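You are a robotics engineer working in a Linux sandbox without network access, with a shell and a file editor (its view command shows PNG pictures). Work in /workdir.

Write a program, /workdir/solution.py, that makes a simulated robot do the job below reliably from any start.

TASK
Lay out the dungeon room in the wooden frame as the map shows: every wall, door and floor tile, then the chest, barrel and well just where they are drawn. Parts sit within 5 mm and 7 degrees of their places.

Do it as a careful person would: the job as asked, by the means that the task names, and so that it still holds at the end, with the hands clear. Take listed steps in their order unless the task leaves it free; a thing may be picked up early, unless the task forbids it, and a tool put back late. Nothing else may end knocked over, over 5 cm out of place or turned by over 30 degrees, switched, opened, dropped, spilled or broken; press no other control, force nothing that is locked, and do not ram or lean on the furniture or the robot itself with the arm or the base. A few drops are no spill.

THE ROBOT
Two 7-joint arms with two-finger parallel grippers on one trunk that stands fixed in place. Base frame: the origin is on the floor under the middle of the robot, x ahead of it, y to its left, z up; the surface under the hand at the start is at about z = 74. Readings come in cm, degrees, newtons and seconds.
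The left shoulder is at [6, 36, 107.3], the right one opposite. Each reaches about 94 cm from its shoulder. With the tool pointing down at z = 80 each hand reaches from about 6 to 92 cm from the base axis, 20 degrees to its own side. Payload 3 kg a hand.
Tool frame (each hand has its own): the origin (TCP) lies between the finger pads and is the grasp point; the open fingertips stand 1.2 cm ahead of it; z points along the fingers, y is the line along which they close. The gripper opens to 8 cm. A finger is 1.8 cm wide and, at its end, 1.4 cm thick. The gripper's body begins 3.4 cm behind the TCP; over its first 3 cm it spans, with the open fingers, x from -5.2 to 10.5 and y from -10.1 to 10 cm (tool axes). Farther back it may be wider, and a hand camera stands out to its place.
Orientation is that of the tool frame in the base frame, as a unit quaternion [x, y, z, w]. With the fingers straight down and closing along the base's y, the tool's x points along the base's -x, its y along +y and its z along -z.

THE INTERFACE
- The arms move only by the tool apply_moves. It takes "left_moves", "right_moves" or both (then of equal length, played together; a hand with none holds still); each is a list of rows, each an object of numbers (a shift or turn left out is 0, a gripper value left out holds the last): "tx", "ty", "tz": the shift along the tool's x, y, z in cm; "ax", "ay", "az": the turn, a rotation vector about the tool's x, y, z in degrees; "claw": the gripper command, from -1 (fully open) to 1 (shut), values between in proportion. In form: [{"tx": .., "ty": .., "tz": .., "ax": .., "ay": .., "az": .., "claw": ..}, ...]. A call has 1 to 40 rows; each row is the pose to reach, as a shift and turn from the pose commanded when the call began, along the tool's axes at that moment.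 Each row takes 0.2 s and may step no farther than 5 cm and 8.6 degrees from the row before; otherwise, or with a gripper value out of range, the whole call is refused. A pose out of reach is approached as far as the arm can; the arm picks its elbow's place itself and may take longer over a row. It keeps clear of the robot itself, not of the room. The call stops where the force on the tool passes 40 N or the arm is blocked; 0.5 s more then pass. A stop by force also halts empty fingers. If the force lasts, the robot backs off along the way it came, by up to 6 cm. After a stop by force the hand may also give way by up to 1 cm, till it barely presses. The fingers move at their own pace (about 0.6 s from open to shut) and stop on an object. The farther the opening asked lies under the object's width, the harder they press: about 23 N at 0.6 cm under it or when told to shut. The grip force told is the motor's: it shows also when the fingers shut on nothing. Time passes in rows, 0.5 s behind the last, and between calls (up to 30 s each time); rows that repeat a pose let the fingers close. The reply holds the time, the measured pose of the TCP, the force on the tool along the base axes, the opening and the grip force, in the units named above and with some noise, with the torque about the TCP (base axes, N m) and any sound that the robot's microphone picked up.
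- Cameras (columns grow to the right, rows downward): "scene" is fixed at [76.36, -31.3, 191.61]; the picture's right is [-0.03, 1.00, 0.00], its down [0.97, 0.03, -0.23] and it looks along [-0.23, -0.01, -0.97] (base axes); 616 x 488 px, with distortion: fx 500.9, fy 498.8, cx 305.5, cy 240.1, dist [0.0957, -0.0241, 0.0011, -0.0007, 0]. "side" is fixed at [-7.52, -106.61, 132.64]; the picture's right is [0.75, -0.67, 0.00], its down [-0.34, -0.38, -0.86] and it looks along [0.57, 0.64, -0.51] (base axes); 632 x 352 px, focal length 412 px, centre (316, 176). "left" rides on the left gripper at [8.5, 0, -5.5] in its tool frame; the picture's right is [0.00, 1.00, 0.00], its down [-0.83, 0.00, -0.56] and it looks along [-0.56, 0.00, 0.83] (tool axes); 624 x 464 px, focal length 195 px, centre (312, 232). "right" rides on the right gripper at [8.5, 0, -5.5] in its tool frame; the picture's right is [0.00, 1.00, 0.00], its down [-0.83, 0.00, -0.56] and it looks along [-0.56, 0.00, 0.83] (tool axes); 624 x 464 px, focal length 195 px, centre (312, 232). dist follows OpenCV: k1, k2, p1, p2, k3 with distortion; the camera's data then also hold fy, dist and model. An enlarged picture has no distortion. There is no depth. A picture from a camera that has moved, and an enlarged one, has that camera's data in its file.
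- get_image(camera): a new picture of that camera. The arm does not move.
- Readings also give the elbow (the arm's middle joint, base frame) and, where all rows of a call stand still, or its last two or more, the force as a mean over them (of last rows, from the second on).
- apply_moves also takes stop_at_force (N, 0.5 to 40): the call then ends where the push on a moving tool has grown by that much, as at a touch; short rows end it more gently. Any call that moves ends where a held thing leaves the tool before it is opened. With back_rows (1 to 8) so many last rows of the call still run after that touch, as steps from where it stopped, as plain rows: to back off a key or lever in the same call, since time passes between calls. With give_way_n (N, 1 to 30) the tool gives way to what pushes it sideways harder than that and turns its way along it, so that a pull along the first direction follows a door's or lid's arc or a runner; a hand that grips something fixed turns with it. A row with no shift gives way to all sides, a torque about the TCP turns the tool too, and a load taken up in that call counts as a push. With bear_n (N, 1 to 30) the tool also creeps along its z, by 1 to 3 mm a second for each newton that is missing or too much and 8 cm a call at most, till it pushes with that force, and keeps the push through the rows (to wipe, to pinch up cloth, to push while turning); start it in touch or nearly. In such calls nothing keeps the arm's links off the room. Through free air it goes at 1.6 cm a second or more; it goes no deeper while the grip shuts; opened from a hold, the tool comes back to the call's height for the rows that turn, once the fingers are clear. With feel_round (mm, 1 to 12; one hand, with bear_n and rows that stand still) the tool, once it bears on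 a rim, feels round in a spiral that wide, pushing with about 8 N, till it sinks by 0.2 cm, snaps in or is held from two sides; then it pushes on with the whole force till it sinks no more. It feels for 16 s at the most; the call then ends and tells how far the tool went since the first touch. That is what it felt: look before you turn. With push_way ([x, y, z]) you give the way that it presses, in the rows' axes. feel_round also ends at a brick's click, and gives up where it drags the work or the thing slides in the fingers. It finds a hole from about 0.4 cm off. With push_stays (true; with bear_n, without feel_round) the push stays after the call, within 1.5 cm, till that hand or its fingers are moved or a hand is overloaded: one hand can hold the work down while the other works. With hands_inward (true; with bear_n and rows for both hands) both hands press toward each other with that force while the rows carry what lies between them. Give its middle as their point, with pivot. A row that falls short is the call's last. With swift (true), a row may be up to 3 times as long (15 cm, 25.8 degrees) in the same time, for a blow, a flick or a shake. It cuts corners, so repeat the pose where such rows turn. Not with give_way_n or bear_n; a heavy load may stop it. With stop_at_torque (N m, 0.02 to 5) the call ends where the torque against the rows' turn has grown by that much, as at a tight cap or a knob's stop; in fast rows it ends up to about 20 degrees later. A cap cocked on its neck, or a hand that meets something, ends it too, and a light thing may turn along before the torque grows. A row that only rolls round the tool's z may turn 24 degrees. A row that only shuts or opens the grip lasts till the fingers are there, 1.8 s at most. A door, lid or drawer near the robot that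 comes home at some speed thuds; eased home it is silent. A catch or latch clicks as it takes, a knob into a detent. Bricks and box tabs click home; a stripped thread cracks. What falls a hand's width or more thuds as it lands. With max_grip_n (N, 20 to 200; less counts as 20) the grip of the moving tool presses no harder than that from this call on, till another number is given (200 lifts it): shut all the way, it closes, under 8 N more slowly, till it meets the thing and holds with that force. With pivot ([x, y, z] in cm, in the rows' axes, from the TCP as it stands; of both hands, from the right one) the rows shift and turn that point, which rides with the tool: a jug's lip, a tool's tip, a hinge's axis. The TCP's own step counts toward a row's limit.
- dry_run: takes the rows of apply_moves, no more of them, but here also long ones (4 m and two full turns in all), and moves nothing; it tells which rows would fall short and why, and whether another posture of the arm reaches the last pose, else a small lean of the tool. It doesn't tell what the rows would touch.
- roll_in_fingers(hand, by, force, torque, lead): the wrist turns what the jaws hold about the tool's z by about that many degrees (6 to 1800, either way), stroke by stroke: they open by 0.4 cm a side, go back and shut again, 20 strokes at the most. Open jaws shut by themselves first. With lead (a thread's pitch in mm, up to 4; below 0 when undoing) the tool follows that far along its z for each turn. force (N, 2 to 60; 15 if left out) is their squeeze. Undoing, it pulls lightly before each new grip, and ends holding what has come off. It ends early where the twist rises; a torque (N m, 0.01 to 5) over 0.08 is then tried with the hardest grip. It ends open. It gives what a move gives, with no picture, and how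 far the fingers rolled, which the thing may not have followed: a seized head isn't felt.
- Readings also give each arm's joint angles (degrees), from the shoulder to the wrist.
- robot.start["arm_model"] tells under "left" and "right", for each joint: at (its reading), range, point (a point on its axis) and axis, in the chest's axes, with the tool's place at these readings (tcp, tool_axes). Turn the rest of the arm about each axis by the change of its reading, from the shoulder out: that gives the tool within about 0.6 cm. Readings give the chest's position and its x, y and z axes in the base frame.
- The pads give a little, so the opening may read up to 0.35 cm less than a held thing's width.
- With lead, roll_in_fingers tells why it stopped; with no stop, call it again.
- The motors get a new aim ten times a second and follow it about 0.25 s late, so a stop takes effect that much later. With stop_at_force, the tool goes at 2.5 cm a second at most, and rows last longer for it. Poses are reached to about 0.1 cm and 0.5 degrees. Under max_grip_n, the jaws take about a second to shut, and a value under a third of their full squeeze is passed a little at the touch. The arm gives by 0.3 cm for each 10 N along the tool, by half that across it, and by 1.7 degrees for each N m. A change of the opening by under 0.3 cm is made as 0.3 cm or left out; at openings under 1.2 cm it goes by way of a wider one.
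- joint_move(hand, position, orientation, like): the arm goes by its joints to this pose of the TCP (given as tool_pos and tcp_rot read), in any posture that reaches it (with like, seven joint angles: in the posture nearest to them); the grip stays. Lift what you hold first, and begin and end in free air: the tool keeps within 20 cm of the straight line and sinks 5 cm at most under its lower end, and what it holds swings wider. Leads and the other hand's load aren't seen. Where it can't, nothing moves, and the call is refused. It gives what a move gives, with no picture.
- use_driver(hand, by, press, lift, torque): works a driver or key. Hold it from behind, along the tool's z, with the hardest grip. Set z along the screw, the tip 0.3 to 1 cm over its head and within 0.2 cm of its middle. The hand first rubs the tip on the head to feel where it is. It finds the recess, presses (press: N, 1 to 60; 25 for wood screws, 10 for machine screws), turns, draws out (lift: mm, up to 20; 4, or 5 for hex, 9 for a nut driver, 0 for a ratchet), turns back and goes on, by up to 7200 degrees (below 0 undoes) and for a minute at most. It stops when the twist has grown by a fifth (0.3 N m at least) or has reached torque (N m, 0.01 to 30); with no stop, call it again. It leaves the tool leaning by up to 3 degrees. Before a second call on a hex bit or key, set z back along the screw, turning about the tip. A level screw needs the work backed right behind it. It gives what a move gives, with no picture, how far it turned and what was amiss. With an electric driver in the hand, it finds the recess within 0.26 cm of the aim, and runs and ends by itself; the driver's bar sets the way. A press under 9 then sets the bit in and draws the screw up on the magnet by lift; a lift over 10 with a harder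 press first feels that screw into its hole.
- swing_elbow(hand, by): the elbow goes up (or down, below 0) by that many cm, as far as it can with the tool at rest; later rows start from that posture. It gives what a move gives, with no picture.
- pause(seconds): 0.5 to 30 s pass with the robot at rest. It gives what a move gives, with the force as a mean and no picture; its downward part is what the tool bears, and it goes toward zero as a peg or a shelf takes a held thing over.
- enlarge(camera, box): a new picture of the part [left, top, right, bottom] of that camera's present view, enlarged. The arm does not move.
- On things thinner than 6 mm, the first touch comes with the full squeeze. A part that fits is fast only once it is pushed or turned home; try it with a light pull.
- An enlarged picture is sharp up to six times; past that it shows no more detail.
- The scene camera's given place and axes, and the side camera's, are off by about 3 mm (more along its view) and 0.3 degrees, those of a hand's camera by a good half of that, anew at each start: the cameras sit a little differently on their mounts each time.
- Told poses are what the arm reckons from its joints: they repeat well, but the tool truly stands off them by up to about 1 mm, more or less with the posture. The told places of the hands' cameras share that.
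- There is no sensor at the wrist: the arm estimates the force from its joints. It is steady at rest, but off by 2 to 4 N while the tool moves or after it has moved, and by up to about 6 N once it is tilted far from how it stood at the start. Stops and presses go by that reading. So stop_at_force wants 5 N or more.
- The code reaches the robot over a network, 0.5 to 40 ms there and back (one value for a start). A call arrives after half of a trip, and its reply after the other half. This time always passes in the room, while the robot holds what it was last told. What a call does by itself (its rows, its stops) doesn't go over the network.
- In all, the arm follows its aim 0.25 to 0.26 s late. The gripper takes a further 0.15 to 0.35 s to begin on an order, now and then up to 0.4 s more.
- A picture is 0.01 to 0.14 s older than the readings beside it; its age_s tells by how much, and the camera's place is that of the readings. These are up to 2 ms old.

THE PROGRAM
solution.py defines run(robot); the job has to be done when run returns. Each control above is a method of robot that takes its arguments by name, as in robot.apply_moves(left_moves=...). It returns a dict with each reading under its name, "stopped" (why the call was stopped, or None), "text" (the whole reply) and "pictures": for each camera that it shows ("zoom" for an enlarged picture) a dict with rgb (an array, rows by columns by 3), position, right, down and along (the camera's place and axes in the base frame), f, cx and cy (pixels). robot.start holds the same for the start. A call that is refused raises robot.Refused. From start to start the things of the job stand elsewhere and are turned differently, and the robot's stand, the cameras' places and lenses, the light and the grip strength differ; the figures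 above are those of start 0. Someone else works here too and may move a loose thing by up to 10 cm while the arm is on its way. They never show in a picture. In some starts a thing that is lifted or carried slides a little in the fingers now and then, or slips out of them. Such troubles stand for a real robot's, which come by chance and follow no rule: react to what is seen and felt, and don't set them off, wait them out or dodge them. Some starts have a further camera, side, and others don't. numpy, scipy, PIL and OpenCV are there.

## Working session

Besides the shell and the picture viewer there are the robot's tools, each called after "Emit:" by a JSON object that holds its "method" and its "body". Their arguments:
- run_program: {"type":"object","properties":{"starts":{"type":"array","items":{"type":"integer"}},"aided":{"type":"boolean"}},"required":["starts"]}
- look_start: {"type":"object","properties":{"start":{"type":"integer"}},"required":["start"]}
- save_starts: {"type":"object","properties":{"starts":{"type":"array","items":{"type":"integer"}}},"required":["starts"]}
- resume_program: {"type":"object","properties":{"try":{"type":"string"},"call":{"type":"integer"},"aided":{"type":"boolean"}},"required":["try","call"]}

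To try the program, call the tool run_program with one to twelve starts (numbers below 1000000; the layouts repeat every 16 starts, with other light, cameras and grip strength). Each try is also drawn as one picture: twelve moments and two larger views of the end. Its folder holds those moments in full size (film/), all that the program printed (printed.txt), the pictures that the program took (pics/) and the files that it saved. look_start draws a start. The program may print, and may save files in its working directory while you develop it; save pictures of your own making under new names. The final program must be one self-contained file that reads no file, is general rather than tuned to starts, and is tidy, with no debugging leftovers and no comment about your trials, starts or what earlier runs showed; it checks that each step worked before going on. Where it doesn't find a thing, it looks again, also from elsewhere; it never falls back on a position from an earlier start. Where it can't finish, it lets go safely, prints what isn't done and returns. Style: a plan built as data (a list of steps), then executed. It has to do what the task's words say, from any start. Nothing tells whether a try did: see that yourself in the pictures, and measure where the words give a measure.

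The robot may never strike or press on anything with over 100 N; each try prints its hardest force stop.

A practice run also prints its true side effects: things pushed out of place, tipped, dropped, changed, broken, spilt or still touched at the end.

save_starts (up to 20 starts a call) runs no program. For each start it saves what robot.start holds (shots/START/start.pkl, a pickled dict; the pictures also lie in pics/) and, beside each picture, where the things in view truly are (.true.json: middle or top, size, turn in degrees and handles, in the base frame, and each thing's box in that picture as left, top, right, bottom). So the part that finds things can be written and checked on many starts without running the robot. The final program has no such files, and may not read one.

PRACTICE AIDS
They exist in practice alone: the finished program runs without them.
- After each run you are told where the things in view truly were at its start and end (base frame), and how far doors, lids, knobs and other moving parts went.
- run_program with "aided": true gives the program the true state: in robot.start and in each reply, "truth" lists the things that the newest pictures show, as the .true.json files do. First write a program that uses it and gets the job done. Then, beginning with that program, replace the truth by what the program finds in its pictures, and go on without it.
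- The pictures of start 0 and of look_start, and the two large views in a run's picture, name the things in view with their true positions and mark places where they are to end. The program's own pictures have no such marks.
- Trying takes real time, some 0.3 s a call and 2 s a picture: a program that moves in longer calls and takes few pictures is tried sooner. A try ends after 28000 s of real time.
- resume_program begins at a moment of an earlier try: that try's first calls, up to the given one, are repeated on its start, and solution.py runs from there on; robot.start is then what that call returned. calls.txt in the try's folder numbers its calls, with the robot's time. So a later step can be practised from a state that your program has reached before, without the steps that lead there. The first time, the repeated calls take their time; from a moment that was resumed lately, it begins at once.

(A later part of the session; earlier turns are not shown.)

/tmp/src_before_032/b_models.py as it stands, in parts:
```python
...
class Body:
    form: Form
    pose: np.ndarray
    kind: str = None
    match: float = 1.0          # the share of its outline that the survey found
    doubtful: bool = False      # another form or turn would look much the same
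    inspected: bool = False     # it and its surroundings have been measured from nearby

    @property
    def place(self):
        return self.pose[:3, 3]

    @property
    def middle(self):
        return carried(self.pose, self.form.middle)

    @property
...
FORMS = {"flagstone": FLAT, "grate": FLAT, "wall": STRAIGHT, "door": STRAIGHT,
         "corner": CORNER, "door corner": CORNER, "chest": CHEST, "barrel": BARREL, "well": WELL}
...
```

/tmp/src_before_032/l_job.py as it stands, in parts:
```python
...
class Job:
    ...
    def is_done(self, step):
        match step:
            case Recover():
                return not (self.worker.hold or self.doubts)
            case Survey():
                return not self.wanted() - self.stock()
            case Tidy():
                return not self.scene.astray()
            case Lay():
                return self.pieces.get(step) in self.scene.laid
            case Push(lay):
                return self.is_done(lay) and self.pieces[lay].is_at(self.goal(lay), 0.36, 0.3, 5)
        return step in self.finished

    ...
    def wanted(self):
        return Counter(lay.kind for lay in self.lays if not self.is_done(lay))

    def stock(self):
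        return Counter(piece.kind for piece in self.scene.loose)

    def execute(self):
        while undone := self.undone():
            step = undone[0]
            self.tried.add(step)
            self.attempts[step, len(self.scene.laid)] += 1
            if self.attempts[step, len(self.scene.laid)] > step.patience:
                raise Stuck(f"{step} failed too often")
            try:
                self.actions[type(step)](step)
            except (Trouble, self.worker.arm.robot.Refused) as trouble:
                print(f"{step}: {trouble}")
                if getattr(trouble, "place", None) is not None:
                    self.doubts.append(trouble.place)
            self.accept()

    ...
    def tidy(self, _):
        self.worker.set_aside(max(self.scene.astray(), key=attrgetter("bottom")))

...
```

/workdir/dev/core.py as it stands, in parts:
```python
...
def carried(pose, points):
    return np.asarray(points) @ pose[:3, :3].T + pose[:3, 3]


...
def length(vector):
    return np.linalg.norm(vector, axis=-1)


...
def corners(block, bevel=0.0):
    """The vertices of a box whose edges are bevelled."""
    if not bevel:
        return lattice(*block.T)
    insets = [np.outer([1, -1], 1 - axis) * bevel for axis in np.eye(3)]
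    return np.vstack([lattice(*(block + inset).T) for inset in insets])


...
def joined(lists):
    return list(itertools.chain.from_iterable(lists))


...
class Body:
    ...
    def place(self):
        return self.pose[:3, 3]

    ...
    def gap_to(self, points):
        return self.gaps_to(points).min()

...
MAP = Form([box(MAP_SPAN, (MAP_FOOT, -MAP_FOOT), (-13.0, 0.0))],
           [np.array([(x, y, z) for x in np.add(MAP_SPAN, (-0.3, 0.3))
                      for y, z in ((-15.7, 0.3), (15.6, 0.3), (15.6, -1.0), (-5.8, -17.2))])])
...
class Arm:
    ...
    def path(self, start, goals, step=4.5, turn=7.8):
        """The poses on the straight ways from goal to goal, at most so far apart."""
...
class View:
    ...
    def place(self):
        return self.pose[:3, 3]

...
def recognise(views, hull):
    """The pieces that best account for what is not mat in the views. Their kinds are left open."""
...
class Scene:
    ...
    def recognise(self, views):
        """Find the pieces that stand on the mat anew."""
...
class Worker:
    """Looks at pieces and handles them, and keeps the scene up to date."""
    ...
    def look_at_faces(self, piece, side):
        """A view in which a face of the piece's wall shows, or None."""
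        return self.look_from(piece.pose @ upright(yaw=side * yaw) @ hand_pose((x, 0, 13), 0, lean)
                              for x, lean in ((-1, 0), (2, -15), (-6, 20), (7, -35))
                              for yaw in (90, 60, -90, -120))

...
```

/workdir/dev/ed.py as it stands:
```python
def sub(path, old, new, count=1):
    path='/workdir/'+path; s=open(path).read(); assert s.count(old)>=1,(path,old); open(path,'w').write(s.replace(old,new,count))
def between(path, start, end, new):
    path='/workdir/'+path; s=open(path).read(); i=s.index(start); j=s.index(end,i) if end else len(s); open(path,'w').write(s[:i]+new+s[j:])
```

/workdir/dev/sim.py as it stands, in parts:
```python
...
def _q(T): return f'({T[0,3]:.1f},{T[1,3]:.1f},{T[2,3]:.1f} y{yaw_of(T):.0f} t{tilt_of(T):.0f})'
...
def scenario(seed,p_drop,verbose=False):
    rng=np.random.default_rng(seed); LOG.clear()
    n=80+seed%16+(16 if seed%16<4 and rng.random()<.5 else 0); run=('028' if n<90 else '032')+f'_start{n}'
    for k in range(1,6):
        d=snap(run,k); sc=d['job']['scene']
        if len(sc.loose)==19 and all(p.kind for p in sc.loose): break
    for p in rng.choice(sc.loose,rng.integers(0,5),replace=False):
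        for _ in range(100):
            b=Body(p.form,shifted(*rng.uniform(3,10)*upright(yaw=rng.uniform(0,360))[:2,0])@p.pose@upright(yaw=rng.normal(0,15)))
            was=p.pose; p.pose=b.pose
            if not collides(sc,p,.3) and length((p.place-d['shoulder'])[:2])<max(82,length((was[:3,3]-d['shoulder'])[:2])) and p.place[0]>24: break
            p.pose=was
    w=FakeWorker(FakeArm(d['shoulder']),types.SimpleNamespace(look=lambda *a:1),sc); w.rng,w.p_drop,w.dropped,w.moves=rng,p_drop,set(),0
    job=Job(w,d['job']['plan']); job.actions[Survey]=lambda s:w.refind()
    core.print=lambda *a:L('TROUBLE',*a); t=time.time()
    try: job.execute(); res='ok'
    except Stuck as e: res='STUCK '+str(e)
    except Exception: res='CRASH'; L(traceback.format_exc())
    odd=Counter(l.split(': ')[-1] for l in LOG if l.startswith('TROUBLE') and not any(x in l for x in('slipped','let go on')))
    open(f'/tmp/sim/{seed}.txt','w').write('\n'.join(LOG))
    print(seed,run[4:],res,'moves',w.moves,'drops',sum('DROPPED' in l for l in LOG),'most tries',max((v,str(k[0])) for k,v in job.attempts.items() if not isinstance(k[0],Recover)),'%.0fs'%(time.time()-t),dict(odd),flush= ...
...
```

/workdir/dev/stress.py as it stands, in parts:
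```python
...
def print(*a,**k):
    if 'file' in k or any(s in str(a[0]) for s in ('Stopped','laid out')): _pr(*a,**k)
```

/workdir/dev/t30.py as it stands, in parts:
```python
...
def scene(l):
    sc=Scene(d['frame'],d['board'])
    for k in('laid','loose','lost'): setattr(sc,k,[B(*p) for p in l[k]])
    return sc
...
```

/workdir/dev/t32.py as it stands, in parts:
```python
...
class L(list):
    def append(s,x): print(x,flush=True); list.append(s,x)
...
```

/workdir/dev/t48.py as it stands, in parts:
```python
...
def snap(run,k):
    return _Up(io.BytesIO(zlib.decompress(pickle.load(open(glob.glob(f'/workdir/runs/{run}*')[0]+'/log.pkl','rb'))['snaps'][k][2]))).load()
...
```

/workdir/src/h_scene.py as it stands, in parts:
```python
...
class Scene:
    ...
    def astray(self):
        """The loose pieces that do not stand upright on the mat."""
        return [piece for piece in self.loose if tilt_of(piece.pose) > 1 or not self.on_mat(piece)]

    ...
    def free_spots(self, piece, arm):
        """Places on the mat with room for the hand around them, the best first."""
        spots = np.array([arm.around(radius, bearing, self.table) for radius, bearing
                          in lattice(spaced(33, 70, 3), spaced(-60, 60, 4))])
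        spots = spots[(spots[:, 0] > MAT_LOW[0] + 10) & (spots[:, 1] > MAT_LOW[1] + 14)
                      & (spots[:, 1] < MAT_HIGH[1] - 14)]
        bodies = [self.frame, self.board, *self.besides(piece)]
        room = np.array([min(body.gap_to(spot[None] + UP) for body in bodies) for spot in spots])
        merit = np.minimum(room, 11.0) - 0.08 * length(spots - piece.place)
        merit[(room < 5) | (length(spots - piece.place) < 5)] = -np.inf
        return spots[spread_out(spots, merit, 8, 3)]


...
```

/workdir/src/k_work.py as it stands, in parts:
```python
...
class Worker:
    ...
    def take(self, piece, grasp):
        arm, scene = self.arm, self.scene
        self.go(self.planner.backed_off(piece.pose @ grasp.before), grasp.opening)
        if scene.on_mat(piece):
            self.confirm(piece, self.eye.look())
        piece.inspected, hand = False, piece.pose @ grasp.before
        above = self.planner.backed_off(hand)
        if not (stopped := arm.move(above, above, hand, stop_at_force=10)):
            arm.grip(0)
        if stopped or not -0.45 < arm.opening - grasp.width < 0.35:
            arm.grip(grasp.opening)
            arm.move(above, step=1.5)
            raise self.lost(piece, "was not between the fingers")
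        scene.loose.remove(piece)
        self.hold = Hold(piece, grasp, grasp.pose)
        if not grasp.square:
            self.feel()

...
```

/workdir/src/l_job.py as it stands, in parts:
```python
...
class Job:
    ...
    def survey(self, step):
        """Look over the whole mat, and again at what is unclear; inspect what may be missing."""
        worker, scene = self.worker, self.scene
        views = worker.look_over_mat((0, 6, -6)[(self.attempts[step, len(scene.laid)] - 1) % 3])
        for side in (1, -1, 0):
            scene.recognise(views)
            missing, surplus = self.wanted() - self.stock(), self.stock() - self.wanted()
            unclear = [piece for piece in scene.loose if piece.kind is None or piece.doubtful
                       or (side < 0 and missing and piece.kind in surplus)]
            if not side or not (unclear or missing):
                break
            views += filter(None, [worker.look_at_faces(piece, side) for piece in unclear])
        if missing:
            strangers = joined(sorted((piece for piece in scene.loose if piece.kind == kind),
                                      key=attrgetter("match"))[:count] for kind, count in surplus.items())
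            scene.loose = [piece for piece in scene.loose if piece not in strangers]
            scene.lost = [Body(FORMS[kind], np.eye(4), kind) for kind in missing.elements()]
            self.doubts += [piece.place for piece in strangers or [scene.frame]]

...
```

```bash
cd /workdir && sed -n 12,34p runs/028_start86/log.txt | cut -c1-260; grep -c "None(" runs/028_*/log.txt runs/032_*/log.txt | tr '\n' ' '; cat src/f_sight.py src/g_paint.py
```

```text
[179 p46]   through []
[179 p46]  REVISE 10s at [90.  -6.9 76.2] [35, 39, 43] ['wall(88.6,-7.8,77.1 y-54 t93)->(90.3,-6.2,74.1 y122 t0)'] lost []
[179 p46] STEP #4 the flagstone at (2.5, 2.5) j [ 9. 40. 11.] off [-0.1   0.   -0.01]
[179 p46]  MOVE flagstone (40.0,-21.1,74.1 y-1 t0) hand [ 0. -0. 89.] -> (63.7,-34.5,75.0 y0 t0) [ 0.  0. 90.] w5.08 c0.0 s0,0 way0.6 
[192 p47]   fit 0.99 moved [ 0.02 -0.01  0.72]
[198 p47]   grip 0 -> 5.01 24.9 [-1.2, 0.6, -0.6]
[198 p48]   fit 0.91 moved [-0.04  0.04  0.24]
[202 p49]   skin 0.78 in hand axes [ 0.    0.    0.01 -0.    0.06  0.  ] at [ 2.98  2.94  2.07 -0.08  0.01 -0.24]
[208 p50]   skin 0.84 in hand axes [ 0.    0.   -0.    0.   -0.22  0.  ] at [ 2.56  2.57 -0.02  0.15 -0.02  0.24]
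[208 p50]   seat True [ 0.03  0.04 -0.02  0.15 -0.02  0.24] [-0.3, 1.2, 2.2]
[210 p50]   grip 5.88 -> 5.92 0.0 [-0.7, 0.9, 0.6]
[212 p51]   skin 0.76 in hand axes [-0.01 -0.01  0.    0.   -0.    0.2 ] at [ 2.57  2.59  0.   -0.    0.    0.04]
[212 p51] STEP #5 the grate at (2.5, -2.5) j [-2. 27.  4.] off [-0.08  0.03  0.01]
[212 p51]  MOVE grate (39.6,-65.0,74.1 y2 t0) hand [ -0.  -0. -88.] -> (63.7,-39.6,75.0 y0 t0) [ -0.  -0. -90.] w5.08 c0.0 s0,0 way0.6 
[219 p52]   fit 0.96 moved [ 0.05 -0.01 -0.27]
[225 p52]   grip 0 -> 4.99 25.1 [-0.8, 0.6, 0.7]
[225 p53]   fit 1.00 moved [-0.05 -0.11 -0.16]
[231 p54]   skin 0.95 in hand axes [ 0.   -0.   -0.    0.   -0.08 -0.  ] at [ 2.97 -2.89  2.03 -0.12 -0.44  0.13]
[236 p55]   skin 0.87 in hand axes [ 0.   0.  -0.   0.   0.1 -0. ] at [ 2.46 -2.55  0.02  0.09  0.23  0.14]
[236 p55]   seat True [-0.07 -0.02  0.02  0.09  0.23  0.14] [0.0, 1.2, 1.3]
[238 p55]   grip 5.88 -> 5.89 0.0 [-0.2, 1.2, 0.7]
[240 p56]   skin 0.82 in hand axes [-0.05 -0.06 -0.    0.    0.    0.11] at [ 2.39 -2.6  -0.   -0.    0.    0.03]
[240 p56] STEP #6 the flagstone at (-2.5, 2.5) j [ 20.  29. -22.] off [-0.04 -0.05 -0.05]
runs/028_start80/log.txt:0 runs/028_start81/log.txt:0 runs/028_start82/log.txt:0 runs/028_start83/log.txt:0 runs/028_start84/log.txt:0 runs/028_start85/log.txt:1 runs/028_start86/log.txt:3 runs/028_start87/log.txt:1 runs/028_start88/log.txt:0 runs/028_start89/log.txt:1 runs/032_start90/log.txt:1 runs/032_start91/log.txt:1 runs/032_start92/log.txt:0 runs/032_start93/log.txt:1 runs/032_start94/log.txt:1 runs/032_start95/log.txt:1 runs/032_start96/log.txt:0 runs/032_start97/log.txt:0 runs/032_start98/log.txt:1 runs/032_start99/log.txt:3 
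# ---------------------------------------------------------------------------- finding pieces

def outline(view, piece):
    """Points of the piece, in its own axes, on the outline of its picture, with outward normals."""
    points, normals = [], []
    for solid in piece.form.solids:
        pixels = view.project(carried(piece.pose, solid))
        ring = cv2.convexHull(pixels.astype(np.float32), returnPoints=False).ravel()
        start, end = solid[ring], solid[np.roll(ring, -1)]
        run = pixels[np.roll(ring, -1)] - pixels[ring]
        counts = np.ceil(length(end - start) / 0.25).astype(int)
        edge = np.repeat(np.arange(len(ring)), counts)
        part = (np.arange(len(edge)) - (np.cumsum(counts) - counts)[edge] + 0.5) / counts[edge]
        points.append(start[edge] + part[:, None] * (end - start)[edge])
        normals.append(unit(run[edge, ::-1] * (1, -1)))
    points, normals = np.vstack(points), np.vstack(normals)
    beyond = view.project(carried(piece.pose, points)) + 2.0 * normals
    free = sample(view.cover(piece.solids).astype(np.float32), beyond, 1.0) < 0.3
    return points[free], normals[free]


def match_outline(view, piece, usable, reach):
    """The piece's outline where the mat should lie behind it, and how far off the true edge is."""
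    points, normals = outline(view, piece)
    pixels = view.project(carried(piece.pose, points))
    behind = (sample(usable, pixels + 3 * normals) > 0.99) & (sample(usable, pixels) > 0.99)
    points, pixels, normals = points[behind], pixels[behind], normals[behind]
    steps, values = view.across(view.solid, pixels, normals, reach * view.scale(piece.place) + 1)
    inner, outer = values[:, :-1], values[:, 1:]
    crossing = (inner >= 0.5) & (outer < 0.5)
    offsets = np.where(crossing, steps[:-1] + (inner - 0.5) / (inner - outer + 1e-6) / 2, np.inf)
    offsets = offsets[np.arange(len(offsets)), np.abs(offsets).argmin(1)]
    return points, pixels, normals, offsets


SLIDING, ANY_WAY = np.eye(6)[[0, 1, 5]], np.eye(6)


def fit_piece(piece, views, reaches, freedom=SLIDING):
    """Move the piece till its outline fits the views, which are given as (view, usable mask).

    Returns the share of the outline that then lies on a true edge.
    """
    def moved(values):
        shift, turn = np.split(values @ freedom, 2)
        return about(middle, shifted(*shift, 10 * turn)) @ start

    def misfit(values):
        pose = moved(values)
        return np.concatenate([values / 16] + [
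            ((view.project(carried(pose, points)) - pixels) * normals).sum(1) * 10 / scale
            for view, scale, points, pixels, normals in matches])

    start, middle, values = piece.pose, piece.middle, np.zeros(len(freedom))
    for reach in reaches:
        matches, total = [], 0
        for view, usable in views:
            points, pixels, normals, offsets = match_outline(view, piece, usable, reach)
            found = np.isfinite(offsets)
            total += len(found)
            edges = pixels[found] + offsets[found, None] * normals[found]
            matches.append((view, view.scale(piece.place), points[found], edges, normals[found]))
        values = least_squares(misfit, values, loss="cauchy", f_scale=3 * reach, max_nfev=8).x
        piece.pose = moved(values)
    return (np.abs(misfit(values)[len(values):]) < 1.5).sum() / max(total, 12)


class Hull:
    """The space over the mat that no view shows to be empty, as depth below its surface."""

    STEP, LEVEL = 0.4, 0.5

    def __init__(self, views, low, high, table):
        self.low, self.table = np.array(low), table
        axes = [np.arange(start, end, self.STEP) for start, end in zip(low, high)]
        ground = lattice(*axes, [table]).reshape(len(axes[0]), len(axes[1]), 3)
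        depth = np.full((*ground.shape[:2], 15), 0.25, np.float32)
        self.support = np.zeros(depth.shape, np.uint8)
        for view, known in views:
            empty = ((view.solid < 0.5) & (known > 0)).astype(np.uint8)
            empty = cv2.morphologyEx(empty, cv2.MORPH_OPEN, disc(1))
            inside = (cv2.distanceTransform(1 - empty, cv2.DIST_L2, 3)
                      - cv2.distanceTransform(empty, cv2.DIST_L2, 3))
            for z in range(depth.shape[2]):
                points = ground + z * self.LEVEL * UP
                pixels, reach = view.project(points), np.maximum(view.depth(points), 1.0) / view.focal
                depth[..., z] = np.minimum(depth[..., z], sample(inside, pixels, 1e3) * reach)
                self.support[..., z] += sample(known, pixels) > 0.5
        self.depth = np.where(self.support >= 1, np.maximum(depth, -1), -0.15)

    def fits(self, form):
        """Poses in which the form stands within the hull."""
        inner = (self.depth[..., 1] > 0.1) & (self.support[..., 1] >= 2)
        cells = np.argwhere(cv2.dilate(inner.astype(np.uint8), disc(2)))
        period = form.period or 1
        yaws = np.arange(0, period, 7.5)
        scores = []
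        for yaw in yaws:
            probes = carried(upright(yaw=yaw), form.probes) / (self.STEP, self.STEP, self.LEVEL)
            x, y, z = np.round(probes).astype(int).T
            values = self.depth[np.clip(cells[:, :1] + x, 0, len(self.depth) - 1),
                                np.clip(cells[:, 1:] + y, 0, self.depth.shape[1] - 1), z]
            scores.append((values + 2 * np.minimum(values, 0)).mean(1))
        scores = np.array(scores).reshape(len(yaws), len(cells))
        while scores.size and scores.max() > 0.0:
            turn, cell = np.unravel_index(scores.argmax(), scores.shape)
            yield upright(*(self.low + cells[cell] * self.STEP), self.table, yaws[turn])
            alike = np.abs(wrapped(yaws - yaws[turn], period)) <= 45
            scores[np.ix_(alike, length(cells - cells[cell]) * self.STEP < 2.4)] = -1


def explained(piece, views, taken):
    """The area in the views that the piece accounts for, less what speaks against it."""
    area = 0.0
    for (view, known), mask in zip(views, taken):
        inside = (view.cover(piece.solids) > 0) & (known > 0)
        area += np.minimum(view.evidence[inside], 1 - mask[inside]).sum() / view.scale(piece.place) ** 2
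    return area


def is_like(piece, other):
    turn = wrapped(yaw_of(piece.pose) - yaw_of(other.pose), piece.form.period or 1)
    return piece.form is other.form and abs(turn) < 20


def recognise(views, hull):
    """The pieces that best account for what is not mat in the views. Their kinds are left open."""
    def seen(piece):
        return [index for index, (view, _) in enumerate(views) if view.shows(piece.place)]

    def worth(piece):
        some = seen(piece)
        area = explained(piece, [views[k] for k in some], [taken[k] for k in some])
        return area / max(len(some), 2)

    taken = [np.zeros(view.solid.shape, np.uint8) for view, _ in views]
    found = []
    for forms, least in (((FLAT, STRAIGHT, CORNER), 8.0), ((CHEST, BARREL, WELL), 1.0)):
        guesses = [Body(form, pose) for form in forms for pose in hull.fits(form)]
        guesses = [guess for guess in guesses if worth(guess) > 0]
        for guess in guesses:
            fit_piece(guess, [views[k] for k in seen(guess)], (0.5, 0.25))
        while guesses:
            worths = [worth(guess) for guess in guesses]
            best = guesses[np.argmax(worths)]
            if max(worths) < least:
                break
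            found.append(best)
            apart = [best.gap_to(carried(guess.pose, guess.form.probes)) > -0.2 for guess in guesses]
            rivals = [value for guess, value, free in zip(guesses, worths, apart)
                      if not free and not is_like(guess, best)]
            lead = (max(worths) - max(rivals, default=-np.inf)) * len(seen(best))
            best.doubtful = lead < least / 2 or len(seen(best)) < 2
            for (view, _), mask in zip(views, taken):
                mask |= cv2.dilate(view.cover(best.solids), disc(1))
            guesses = [guess for guess, value, free in zip(guesses, worths, apart)
                       if free and value >= least]
    return found


def telltales(form):
    """Faces that show a grate or a door, as (normal, points on that, points on the stones by it)."""
    if form is FLAT:
        middle, border = spaced(-1.3, 1.3, 0.2), lattice(spaced(-2, 2, 0.2), (-2.15, 2.15), [PAVING])
        return [(UP, lattice(middle, middle, [0.8]), np.vstack([border, border[:, [1, 0, 2]]]))]
    faces = []
    for turn, free_end in ((0, 1), (90, -1))[:len(form.blocks) - 1]:
        wall = upright(yaw=turn)
        for side in (-1, 1):
            jambs = [2.1 * free_end] if form is CORNER and side < 0 else [-2.05, 2.05]
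            leaf = lattice(spaced(-0.6, 0.6, 0.2), [WALL_MIDDLE + 0.3 * side], spaced(2, 3.6, 0.2))
            stones = lattice(jambs, [WALL_MIDDLE + 0.54 * side], spaced(1.5, 5.5, 0.2))
            faces.append((side * wall[:3, 1], carried(wall, leaf), carried(wall, stones)))
    return faces


def kind_of(piece, views, others):
    """Which kind a piece of that form is, or None if the views do not show it."""
    plain, *marked = [kind for kind, form in FORMS.items() if form is piece.form]
    if not marked:
        return plain
    weight = darkness = 0.0
    for view in views:
        distance = length(piece.place - view.place)
        nearer = [other for other in others if length(other.place - view.place) < distance]
        free = view.clear * (1 - view.cover(joined(other.solids for other in nearer)))
        for normal, *patches in telltales(piece.form):
            inner, outer = (carried(piece.pose, patch) for patch in patches)
            facing = unit(view.place - inner.mean(0)) @ piece.pose[:3, :3] @ normal
            if facing > 0.25 and sample(free, view.project(np.vstack([inner, outer]))).min() > 0.9:
                shades = [np.median(sample(view.logs[0], view.project(p))) for p in (inner, outer)]
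                weight += facing * view.scale(piece.place)
                darkness += facing * view.scale(piece.place) * (shades[1] - shades[0])
    if weight < 4 or abs(darkness / weight - 0.47) < 0.13:
        return None
    return marked[0] if darkness / weight > 0.47 else plain


# ---------------------------------------------------------------------------- props among the stones

class Colours:
    """Views in which only a prop's colour counts as solid: its warmth, or the well's water."""

    ALIKE = 0.7

    def __init__(self, prop, views, others, place):
        self.prop_form, self.form = prop.form, WATER if prop.form is WELL else prop.form
        self.others = others
        lookalikes = joined(body.solids for body in others if body.form is MAP)
        if self.form is not WATER:
            lookalikes += joined(body.solids for body in others if body.form in (CHEST, BARREL))
            lookalikes += [carried(body.pose, corners(grown(block, 0.15))) for body in others
                           for block in FRAME.blocks[1:] if body.form is FRAME]
        self.views = [(self.tinted(view, view.scale(place)), view.clear * (1 - view.cover(lookalikes)))
                      for view in views]

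    def tinted(self, view, scale):
        red, green, blue = view.logs
        margin = (np.minimum(blue - red - 0.55, 2.5 * (blue - green - 0.14)) if self.form is WATER
                  else red - blue - 0.2)
        twin = copy(view)
        twin.solid = np.clip(0.5 + margin / 0.3, 0, 1)
        for operation, radius in ((cv2.MORPH_OPEN, 0.07), (cv2.MORPH_CLOSE, 0.16)):
            twin.solid = cv2.morphologyEx(twin.solid, operation, disc(radius * scale + 0.5))
        return twin

    def unhidden(self, point):
        """The views, without what stands between them and this point."""
        def hiding(view):
            return [solid for body in self.others for solid in body.solids
                    if solid[:, 2].max() > point[2] and body.form is not MAP
                    and length((solid.mean(0) - view.place)[:2]) < length((point - view.place)[:2])]

        return [(view, usable * (1 - view.cover(hiding(view)))) for view, usable in self.views]

    def overlap(self, pose, views):
        """How well the prop in this pose and the colour around it cover each other, up to 1."""
        def share(areas):
            both, either = np.sum(areas, axis=0)
            return both / max(either, 1.0 + len(areas) / 2)

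        body, areas = Body(self.form, pose), []
        around = carried(pose, corners(grown(self.form.bounds, 0.5)))
        for view, usable in views:
            near = (view.cover([around]) > 0) & (usable > 0)
            inside, shown = view.cover(body.solids)[near] > 0, view.solid[near] > 0.5
            areas.append(np.sum([inside & shown, inside | shown], axis=1) / view.scale(body.place) ** 2)
        glaring = self.form is WATER and len(areas) > 2     # one view of the water may show the lamp
        return max(map(share, itertools.combinations(areas, len(areas) - glaring)))

    def fitted(self, pose, freedom=SLIDING):
        """The overlap and the pose after moving the prop onto its colour."""
        body = Body(self.form, pose)
        views = self.unhidden(body.middle)
        fit_piece(body, views, (0.8, 0.4, 0.2, 0.15), freedom)
        return self.overlap(body.pose, views), body.pose

    def spots(self, place, table):
        """The points near the place at which most views show the colour."""
        points = lattice(spaced(-20, 20, 0.5) + place[0], spaced(-20, 20, 0.5) + place[1],
                         spaced(1, 9, 0.5) + table)
        votes = sum(sample(blurred(view.solid * usable, 0.6 * view.scale(place)), view.project(points))
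                    for view, usable in self.views)
        return points[spread_out(points, np.where(votes > 0.6, votes - points[:, 2] / 50, -np.inf), 2.5, 3)]

    def guesses(self, spot, level):
        """The likeliest poses in which the prop rests on the level with its colour at the spot."""
        def placed(pose):
            shift = (spot - Body(self.form, pose).middle)[:2]
            return shifted(*shift, level - Body(self.prop_form, pose).bottom) @ pose

        poses, views = [], self.unhidden(spot)
        for rest in self.prop_form.rests:
            yaws = range(0, 180, 30) if self.prop_form.period or 1 < tilt_of(rest) < 179 else [0]
            poses += sorted((placed(upright(yaw=yaw) @ rest) for yaw in yaws),
                            key=lambda pose: self.overlap(pose, views))[-2:]
        return poses
```

```bash
cd /workdir && head -12 runs/032_start99/log.txt | sed 's/\(recognise [0-9]*s [0-9]*\).*\(None[^ ]*\).*/\1 \2/' | cut -c1-260; cat > /tmp/t.py <<'E'
import sys; sys.path.insert(0,'/workdir/dev')
from sim import *
from sim import _q
for n in list(range(80,100)):
    d=snap(('028' if n<90 else '032')+f'_start{n}',1); sc=d['job']['scene']; print(n,len(sc.loose),np.sort([round(p.match,2) for p in sc.loose])[:5],[p.kind for p in sc.loose if p.doubtful])
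E
python /tmp/t.py; cat /tmp/a.txt /tmp/b.txt | wc -l; cat /tmp/a.txt /tmp/b.txt | grep -v " ok "
```

```text
[26 p7] STEP #0 finding the pieces j [-28. -17.  43.] off [ 0.06 -0.02  0.  ]
[82 p22] recognise 55s 19 None(84.1,-72.0,1)
[82 p22] recognise 37s 19 None(84.1,-72.0,1)
[116 p23] recognise 17s 19 None(84.1,-72.0,2)
[116 p23] STEP #1 recovering j [-20.  69.  -4.] off [ 0.02 -0.12 -0.01]
[153 p35]   through []
[153 p35]  REVISE 4s at [ 84.1 -72.   74.1] [24, 28, 32] ['door corner(0.0,0.0,0.0 y0 t0)->(84.3,-72.2,74.1 y3 t0)'] lost []
[153 p35] STEP #2 the flagstone at (2.5, 2.5) j [-19.  38.  -6.] off [ 0.07 -0.09 -0.02]
[153 p35]  MOVE flagstone (45.2,-37.0,74.1 y25 t0) hand [ 0. -0. 25.] -> (63.7,-29.6,75.0 y-0 t0) [-0. -0. -0.] w5.08 c0.0 s0,0 way0.6 
[164 p36]   fit 0.90 moved [ 0.01 -0.07  0.22]
[170 p36]   grip 0 -> 4.99 20.0 [-0.7, 0.3, 0.2]
[170 p37]   fit 0.89 moved [ 0.04 -0.    0.14]
80 19 [0.59 0.62 0.64 0.64 0.65] []
81 19 [0.77 0.78 0.79 0.8  0.82] []
82 19 [0.75 0.76 0.77 0.8  0.8 ] []
83 19 [0.6  0.72 0.74 0.75 0.75] []
84 19 [0.68 0.7  0.73 0.75 0.78] []
85 19 [0.77 0.78 0.8  0.8  0.8 ] []
86 18 [0.66 0.72 0.73 0.73 0.74] []
87 19 [0.68 0.68 0.7  0.7  0.7 ] []
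88 19 [0.65 0.67 0.67 0.73 0.76] []
89 19 [0.78 0.8  0.83 0.83 0.84] []
90 19 [0.6  0.65 0.66 0.66 0.69] []
91 19 [0.65 0.68 0.69 0.69 0.7 ] []
92 19 [0.57 0.65 0.66 0.67 0.67] []
93 19 [0.63 0.69 0.71 0.72 0.74] []
94 19 [0.74 0.8  0.8  0.82 0.82] []
95 19 [0.64 0.71 0.72 0.73 0.74] []
96 0 [] []
97 19 [0.59 0.64 0.65 0.66 0.68] []
98 19 [0.48 0.5  0.54 0.56 0.56] []
99 18 [0.54 0.61 0.61 0.62 0.63] []
41
102 start86 STUCK picking up what fell failed too often moves 0 drops 0 most tries (17, 'picking up what fell') 319s {'the wall cannot be taken where it lies': 16}
108 start92 STUCK picking up what fell failed too often moves 18 drops 3 most tries (17, 'picking up what fell') 33s {}
118 start86 STUCK picking up what fell failed too often moves 0 drops 0 most tries (17, 'picking up what fell') 232s {'the wall cannot be taken where it lies': 16}
```

```bash
cd /workdir && tail -n2 /tmp/a.txt /tmp/b.txt | cut -c1-150; ps aux --sort=-%cpu | head -5 | cut -c1-150; kill -- -$(cat /tmp/bash_jobs.1000/d3e058195fa8/pid); pkill -f dev/sim.py; cat > /tmp/e3.py <<'E'
import sys; sys.path.insert(0,'/workdir/dev')
from ed import *
sub('dev/sim.py','all(p.kind for p in sc.loose): break','all(p.kind for p in sc.loose) and not sc.astray(): break')
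sub('dev/sim.py',"sc=d['job']['scene']\n        if len","sc=d['job']['scene']\n        for p in sc.bodies: p.former=[]\n        if len")
sub('src/b_models.py','''    inspected: bool = False     # it and its surroundings have been measured from nearby
''','''    inspected: bool = False     # it and its surroundings have been measured from nearby
    former: list = field(default_factory=list)      # the places from which it has been taken
''')
sub('src/k_work.py','''        scene.loose.remove(piece)
        self.hold = Hold''','''        scene.loose.remove(piece)
        piece.former.append(piece.place)
        self.hold = Hold''')
sub('src/h_scene.py','''        merit = np.minimum(room, 11.0) - 0.08 * length(spots - piece.place)
''','''        for place in piece.former:
            room = np.minimum(room, 5 + length(spots - place) / 2)
        merit = np.minimum(room, 11.0) - 0.08 * length(spots - piece.place)
''')
sub('src/l_job.py','''        if missing:
            strangers''','''        for piece in scene.loose:       # a kind that does not show is the one that is left over
            kinds = [kind for kind in missing if FORMS[kind] is piece.form]
            if piece.kind is None and len(kinds) == 1 and not piece.doubtful:
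                piece.kind = kinds[0]
                missing, surplus = self.wanted() - self.stock(), self.stock() - self.wanted()
        if missing:
            strangers''')
E
python /tmp/e3.py; grep -n "field" src/*.py; sed -n '/def survey/,/def tidy/p' src/l_job.py
```

```text
==> /tmp/a.txt <==
130 start98 ok moves 37 drops 10 most tries (4, 'picking up what fell') 40s {}
132 start84 ok moves 32 drops 6 most tries (3, 'the flagstone at (2.5, 2.5)') 30s {}

==> /tmp/b.txt <==
147 start83 ok moves 33 drops 7 most tries (3, 'the wall at (7.6, -2.5)') 41s {}
149 start85 ok moves 47 drops 14 most tries (4, 'the door corner at (7.6, 7.6)') 57s {'the barrel was dragged, as it could not be taken where it lay':
USER       PID %CPU %MEM    VSZ   RSS TTY      STAT START   TIME COMMAND
root      8825  0.4  0.0      0     0 ?        I    19:07   0:45 [kdamond.0]
src/a_base.py:12:from dataclasses import dataclass, field
src/b_models.py:138:    former: list = field(default_factory=list)      # the places from which it has been taken
src/e_frame.py:120:    doors: set = field(default_factory=set)     # (row, column) of the cells with a door
src/e_frame.py:121:    grates: set = field(default_factory=set)
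src/e_frame.py:122:    props: dict = field(default_factory=dict)   # kind: (x, y, yaw)
    def survey(self, step):
        """Look over the whole mat, and again at what is unclear; inspect what may be missing."""
        worker, scene = self.worker, self.scene
        views = worker.look_over_mat((0, 6, -6)[(self.attempts[step, len(scene.laid)] - 1) % 3])
        for side in (1, -1, 0):
            scene.recognise(views)
            missing, surplus = self.wanted() - self.stock(), self.stock() - self.wanted()
            unclear = [piece for piece in scene.loose if piece.kind is None or piece.doubtful
                       or (side < 0 and missing and piece.kind in surplus)]
            if not side or not (unclear or missing):
                break
            views += filter(None, [worker.look_at_faces(piece, side) for piece in unclear])
        for piece in scene.loose:       # a kind that does not show is the one that is left over
            kinds = [kind for kind in missing if FORMS[kind] is piece.form]
            if piece.kind is None and len(kinds) == 1 and not piece.doubtful:
                piece.kind = kinds[0]
                missing, surplus = self.wanted() - self.stock(), self.stock() - self.wanted()
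        if missing:
            strangers = joined(sorted((piece for piece in scene.loose if piece.kind == kind),
                                      key=attrgetter("match"))[:count] for kind, count in surplus.items())
            scene.loose = [piece for piece in scene.loose if piece not in strangers]
            scene.lost = [Body(FORMS[kind], np.eye(4), kind) for kind in missing.elements()]
            self.doubts += [piece.place for piece in strangers or [scene.frame]]

    def tidy(self, _):
```

```bash
cd /workdir && cat > /tmp/e4.py <<'E'
import sys; sys.path.insert(0,'/workdir/dev')
from ed import *
between('src/l_job.py','''        for side in (1, -1, 0):''','''    def tidy(self, _):''','''        for side in (1, -1, 0):
            scene.recognise(views)
            unclear = [piece for piece in scene.loose if piece.kind is None or piece.doubtful
                       or (side < 0 and self.missing() and piece.kind in self.surplus())]
            if not side or not (unclear or self.missing()):
                break
            views += filter(None, [worker.look_at_faces(piece, side) for piece in unclear])
        for piece in unclear:           # a kind that does not show is the one that is left over
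            kinds = [kind for kind in self.missing() if FORMS[kind] is piece.form]
            if piece.kind is None and not piece.doubtful and len(kinds) == 1:
                piece.kind = kinds[0]
        if missing := self.missing():
            strangers = joined(sorted((piece for piece in scene.loose if piece.kind == kind),
                                      key=attrgetter("match"))[:count] for kind, count in self.surplus().items())
            scene.loose = [piece for piece in scene.loose if piece not in strangers]
            scene.lost = [Body(FORMS[kind], np.eye(4), kind) for kind in missing.elements()]
            self.doubts += [piece.place for piece in strangers or [scene.frame]]

''')
sub('src/l_job.py','return not self.wanted() - self.stock()','return not self.missing()')
sub('src/l_job.py','''    def execute(self):''','''    def missing(self):
        return self.wanted() - self.stock()

    def surplus(self):
        return self.stock() - self.wanted()

    def execute(self):''')
E
python /tmp/e4.py; (timeout 2400 python dev/sim.py "[108,102]+list(range(134,400,2))" 0.3 > /tmp/a.txt 2>&1 & sleep 3; timeout 2400 python dev/sim.py "range(151,400,2)" 0.3 > /tmp/b.txt 2>&1; wait); cat /tmp/a.txt /tmp/b.txt | wc -l
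```

```text
Still running in the background as job /tmp/bash_jobs.1000/6aaf196e40e7 (pid 10378).
```

```bash
cd /workdir && cat /tmp/a.txt /tmp/b.txt | wc -l; head -3 /tmp/a.txt;  cat /tmp/a.txt /tmp/b.txt | grep -v "{}$" | sed 's/, as it could not be taken where it lay//g'; cat /tmp/a.txt /tmp/b.txt | grep -v " ok "
```

```text
31
108 start92 ok moves 42 drops 9 most tries (4, 'picking up what fell') 64s {}
102 start86 ok moves 32 drops 8 most tries (3, 'the well at (-2.6, -2.6)') 30s {}
134 start86 ok moves 34 drops 8 most tries (3, 'the well at (-2.6, -2.6)') 35s {}
138 start90 ok moves 35 drops 5 most tries (5, 'picking up what fell') 121s {'the well was dragged': 1}
154 start90 ok moves 29 drops 4 most tries (3, 'the well at (-2.6, -2.6)') 29s {'the well was dragged': 1}
159 start95 ok moves 27 drops 5 most tries (2, 'the well at (-2.6, -2.6)') 57s {'the barrel was dragged': 1}
161 start97 ok moves 40 drops 9 most tries (4, 'picking up what fell') 42s {'the chest was dragged': 1}
```

```bash
cd /workdir && cat /tmp/a.txt /tmp/b.txt | wc -l; cat /tmp/a.txt /tmp/b.txt | grep -v "{}$" | sed 's/, as it could not be taken where it lay//g' | grep -v "dragged': [12]}$"; echo; cat /tmp/a.txt /tmp/b.txt | grep -v " ok "; cat /tmp/a.txt /tmp/b.txt | grep -E "tries \(([6-9]|1[0-9])"; tail -qn1 /tmp/a.txt /tmp/b.txt
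```

```text
77
168 start88 STUCK the corner at (-7.6, 7.6) failed too often moves 29 drops 6 most tries (11, 'the corner at (-7.6, 7.6)') 605s {'the corner cannot be taken where it lies': 10}
175 start95 STUCK picking up what fell failed too often moves 9 drops 2 most tries (17, 'picking up what fell') 926s {'the barrel was dragged': 1, 'the wall cannot be taken where it lies': 16}

168 start88 STUCK the corner at (-7.6, 7.6) failed too often moves 29 drops 6 most tries (11, 'the corner at (-7.6, 7.6)') 605s {'the corner cannot be taken where it lies': 10}
175 start95 STUCK picking up what fell failed too often moves 9 drops 2 most tries (17, 'picking up what fell') 926s {'the barrel was dragged, as it could not be taken where it lay': 1, 'the wall cannot be taken where it lies': 16}
168 start88 STUCK the corner at (-7.6, 7.6) failed too often moves 29 drops 6 most tries (11, 'the corner at (-7.6, 7.6)') 605s {'the corner cannot be taken where it lies': 10}
182 start86 ok moves 37 drops 9 most tries (7, 'picking up what fell') 45s {}
184 start88 ok moves 36 drops 8 most tries (7, 'picking up what fell') 49s {}
198 start86 ok moves 35 drops 9 most tries (6, 'picking up what fell') 53s {}
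175 start95 STUCK picking up what fell failed too often moves 9 drops 2 most tries (17, 'picking up what fell') 926s {'the barrel was dragged, as it could not be taken where it lay': 1, 'the wall cannot be taken where it lies': 16}
213 start85 ok moves 48 drops 10 most tries (12, 'picking up what fell') 80s {'the chest was dragged, as it could not be taken where it lay': 1, 'the barrel was dragged, as it could not be taken where it lay': 1}
212 start84 ok moves 43 drops 13 most tries (4, 'picking up what fell') 70s {}
219 start91 ok moves 39 drops 10 most tries (4, 'picking up what fell') 47s {}
```

```bash
cd /workdir && for s in 168 175; do echo == $s; grep -m1 -B9 "cannot be taken" /tmp/sim/$s.txt | cut -c1-170; done; echo == 213; grep -v "slipped\|let go on" /tmp/sim/213.txt | cut -c1-150 | tail -32
```

```text
== 168
  DROPPED door (57.2,-83.8,76.5 y-166 t129)
TROUBLE the door at (-7.6, 2.5): the door slipped
 MOVE corner (58.7,-67.7,74.1 y68 t0) hand [ 0. -0. 68.] -> (48.8,-67.1,74.1 y60 t0) [ 0. -0. 60.] ASIDE
 MOVE door (57.2,-83.8,76.5 y-166 t129) hand [-37.  -9. -76.] -> (49.0,-83.9,75.3 y150 t30) [  52.  -30. -120.] ASIDE
TROUBLE picking up what fell: the door is let go on its edge or side
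 MOVE door (49.4,-83.1,74.1 y150 t0) hand [ -0.  -0. -30.] -> (53.6,-34.5,75.0 y90 t0) [ -0.   0. -90.] 
 MOVE corner (48.8,-67.1,74.1 y60 t0) hand [  -0.    0. -120.] -> (68.8,-44.6,75.0 y180 t0) [-0. -0. -0.] 
 MOVE door corner (56.4,-54.0,74.1 y92 t0) hand [ 0. -0.  2.] -> (68.8,-29.4,75.0 y-90 t0) [  0.   0. 180.] 
 MOVE corner (63.0,12.1,74.1 y-147 t0) hand [ -0.   0. 213.] -> (53.6,-44.6,75.0 y90 t0) [ 0. -0. 90.] 
TROUBLE the corner at (-7.6, 7.6): the corner cannot be taken where it lies
== 175
  DROPPED flagstone (65.4,-57.5,74.0 y-71 t0)
TROUBLE the flagstone at (-2.5, -2.5): the flagstone slipped
 MOVE flagstone (65.4,-57.5,74.0 y-71 t0) hand [ 0. -0. 19.] -> (58.6,-41.8,74.9 y180 t0) [ -0.   0. -90.] 
 DRAG barrel (88.4,-62.6,74.0 y-0 t0) [-6.9 -4.   0. ]
TROUBLE keeping the barrel in reach: the barrel was dragged, as it could not be taken where it lay
 MOVE wall (72.2,-53.3,74.0 y-45 t0) hand [  0.   0. 135.] -> (68.7,-39.6,74.9 y-90 t0) [ 0. -0. 90.] 
 MOVE wall (68.1,-14.0,74.0 y-103 t0) hand [ 0. -0. 77.] -> (68.7,-34.5,74.9 y-90 t0) [ 0. -0. 90.] 
  DROPPED wall (75.6,-23.2,76.5 y10 t129)
TROUBLE the wall at (7.6, 2.5): the wall slipped
TROUBLE picking up what fell: the wall cannot be taken where it lies
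== 213
 DRAG chest (70.5,-30.2,75.9 y142 t0) [-6.9 -4.   0. ]
TROUBLE picking up what fell: the chest was dragged, as it could not be taken where it lay
 MOVE chest (63.6,-34.2,75.9 y142 t0) hand [ 0. -0. 52.] -> (66.4,-14.0,74.1 y150 t0) [ 0. -0. 60.] ASIDE
  DROPPED chest (65.5,-21.8,74.1 y-89 t0)
 MOVE chest (65.5,-21.8,74.1 y-89 t0) hand [ 0.  0. 91.] -> (66.4,-14.0,74.1 y0 t0) [  0.   0. 180.] ASIDE
 MOVE chest (66.4,-14.0,74.1 y0 t0) hand [ 0. -0. 90.] -> (68.8,-34.4,75.9 y-90 t0) [-0. -0. -0.] 
 MOVE barrel (71.1,-61.8,74.1 y-10 t0) hand [ 0. -0. 80.] -> (63.6,-34.4,75.9 y-0 t0) [ 0. -0. 90.] 
  DROPPED barrel (66.6,-45.1,76.9 y152 t90)
 DRAG barrel (66.6,-45.1,76.9 y152 t90) [2.  3.5 0. ]
TROUBLE picking up what fell: the barrel was dragged, as it could not be taken where it lay
 MOVE barrel (68.6,-41.6,76.9 y152 t90) hand [-0.  0. 62.] -> (44.4,-47.3,75.1 y150 t90) [-0.  0. 60.] ASIDE
 MOVE barrel (44.4,-47.3,75.1 y150 t90) hand [-0.  0. 60.] -> (42.3,-44.1,75.1 y150 t90) [-0.  0. 60.] ASIDE
 MOVE barrel (42.3,-44.1,75.1 y150 t90) hand [  -0.    0. -120.] -> (40.4,-36.0,75.1 y180 t90) [ -0.   0. -90.] ASIDE
 MOVE barrel (40.4,-36.0,75.1 y180 t90) hand [ -0.   0. -90.] -> (42.7,-30.3,75.1 y-150 t90) [ -0.  -0. -60.] ASIDE
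 MOVE barrel (42.7,-30.3,75.1 y-150 t90) hand [-0. -0. 30.] -> (40.8,-23.0,75.1 y-150 t90) [-0. -0. 30.] ASIDE
 MOVE barrel (40.8,-23.0,75.1 y-150 t90) hand [-0. -0. 30.] -> (38.8,-18.5,75.1 y-150 t90) [-0. -0. 30.] ASIDE
 MOVE barrel (38.8,-18.5,75.1 y-150 t90) hand [ -0.  -0. 210.] -> (34.6,-12.2,75.1 y-150 t90) [ -0.  -0. 210.] ASIDE
 MOVE barrel (34.6,-12.2,75.1 y-150 t90) hand [ -0.  -0. 210.] -> (31.1,-8.6,75.1 y-150 t90) [ -0.  -0. 210.] ASIDE
  DROPPED barrel (32.8,-7.3,75.1 y23 t90)
 MOVE barrel (32.8,-7.3,75.1 y23 t90) hand [  0.   0. 113.] -> (30.4,-0.9,75.1 y30 t90) [  0.   0. 120.] ASIDE
 MOVE barrel (30.4,-0.9,75.1 y30 t90) hand [  0.   0. 120.] -> (30.8,5.6,75.1 y30 t90) [  0.   0. 120.] ASIDE
 MOVE barrel (30.8,5.6,75.1 y30 t90) hand [ 11. -19.  30.] -> (34.2,12.5,74.3 y30 t15) [-26.  45.  30.] ASIDE
 MOVE barrel (33.9,12.3,74.1 y30 t0) hand [  0.   0. 120.] -> (63.6,-34.4,75.9 y-0 t0) [ 0. -0. 90.] 
 MOVE well (58.4,-68.2,74.1 y-2 t0) hand [ -0.   0. -92.] -> (63.6,-39.5,75.9 y-0 t0) [ -0.   0. -90.] 
  DROPPED well (64.3,-63.0,76.1 y-158 t180)
 MOVE well (64.3,-63.0,76.1 y45 t180) hand [ -0. -22.  -0.] -> (70.0,-63.5,76.1 y-90 t105) [-53.   0.  90.] ASIDE
  DROPPED well (69.3,-63.8,75.7 y-30 t90)
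 MOVE well (69.3,-63.8,75.7 y-30 t90) hand [ 26. -15.  60.] -> (59.8,-80.8,74.4 y-30 t15) [-39.  23.  60.] ASIDE
 MOVE well (59.6,-81.0,74.1 y-30 t0) hand [  -0.    0. -120.] -> (63.6,-39.5,75.9 y-0 t0) [ -0.   0. -90.] 
  DROPPED well (63.9,-73.1,75.7 y-92 t90)
 MOVE well (63.9,-73.1,75.7 y-92 t90) hand [-30.   1. -92.] -> (48.2,-77.0,74.4 y-90 t15) [ 45.  -0. -90.] ASIDE
 MOVE well (48.2,-76.7,74.1 y-90 t0) hand [ 0. -0. 80.] -> (63.6,-39.5,75.9 y-90 t0) [ 0. -0. 80.] 
```

```bash
cd /workdir && cat > dev/t53.py <<'E'
# stop at the first "cannot be taken" and pickle the scene
from sim import *
import sim
class Halt(BaseException): pass
_l=Worker.lost
def lost(w,p,what):
    if 'cannot be taken' in what: raise Halt(w,p)
    return _l(w,p,what)
Worker.lost=lost
def get(seed):
    try: scenario(seed,.3)
    except Halt as h: return h.args
if __name__=='__main__':
  for s in eval(sys.argv[1]):
    r=get(s)
    if not r: continue
    w,p=r; sc=w.scene
    print(s,p.kind,sim._q(p.pose),'radius',length((p.place-w.arm.shoulder)[:2]),'frame',sc.frame.place,'board',sc.board.place,'gaps',sc.frame.gap_to(p.edges),sc.board.gap_to(p.edges),[(b.kind,b.place.round()) for b in sc.loose if length(b.place-p.place)<15])
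    print(carried(sc.board.pose,corners(MAP.blocks[0])).round(1))
E
python dev/t53.py "[168,175]"
```

```text
168 corner (89.2,-62.0,74.1 y162 t0) radius 87.20586446803546 frame [ 61.1781455  -36.99414376  74.97776998] board [ 82.59491361 -29.06376468  87.53711146] gaps 17.53353181623494 1.9643500030850092 [('corner', array([ 89., -62.,  74.]))]
[[ 85.2 -14.3  67.9]
 [ 74.  -15.2  74.3]
 [100.3 -13.2  94.3]
 [ 89.  -14.  100.7]
 [ 88.4 -56.8  67.9]
 [ 77.2 -57.7  74.4]
 [103.5 -55.7  94.3]
 [ 92.2 -56.5 100.7]]
175 wall (75.6,-23.2,76.5 y10 t129) radius 70.73314514509896 frame [ 61.12254641 -37.05754362  74.91327022] board [ 86.63465951 -30.26715874  87.41036562] gaps 0.6069150357287323 -0.0595095626902058 [('wall', array([ 76., -23.,  76.]))]
[[ 90.1 -15.7  67.8]
 [ 78.8 -15.8  74.3]
 [105.4 -15.6  94.1]
 [ 94.1 -15.7 100.6]
 [ 90.5 -58.2  67.6]
 [ 79.3 -58.4  74.2]
 [105.8 -58.2  93.9]
 [ 94.6 -58.3 100.4]]
```

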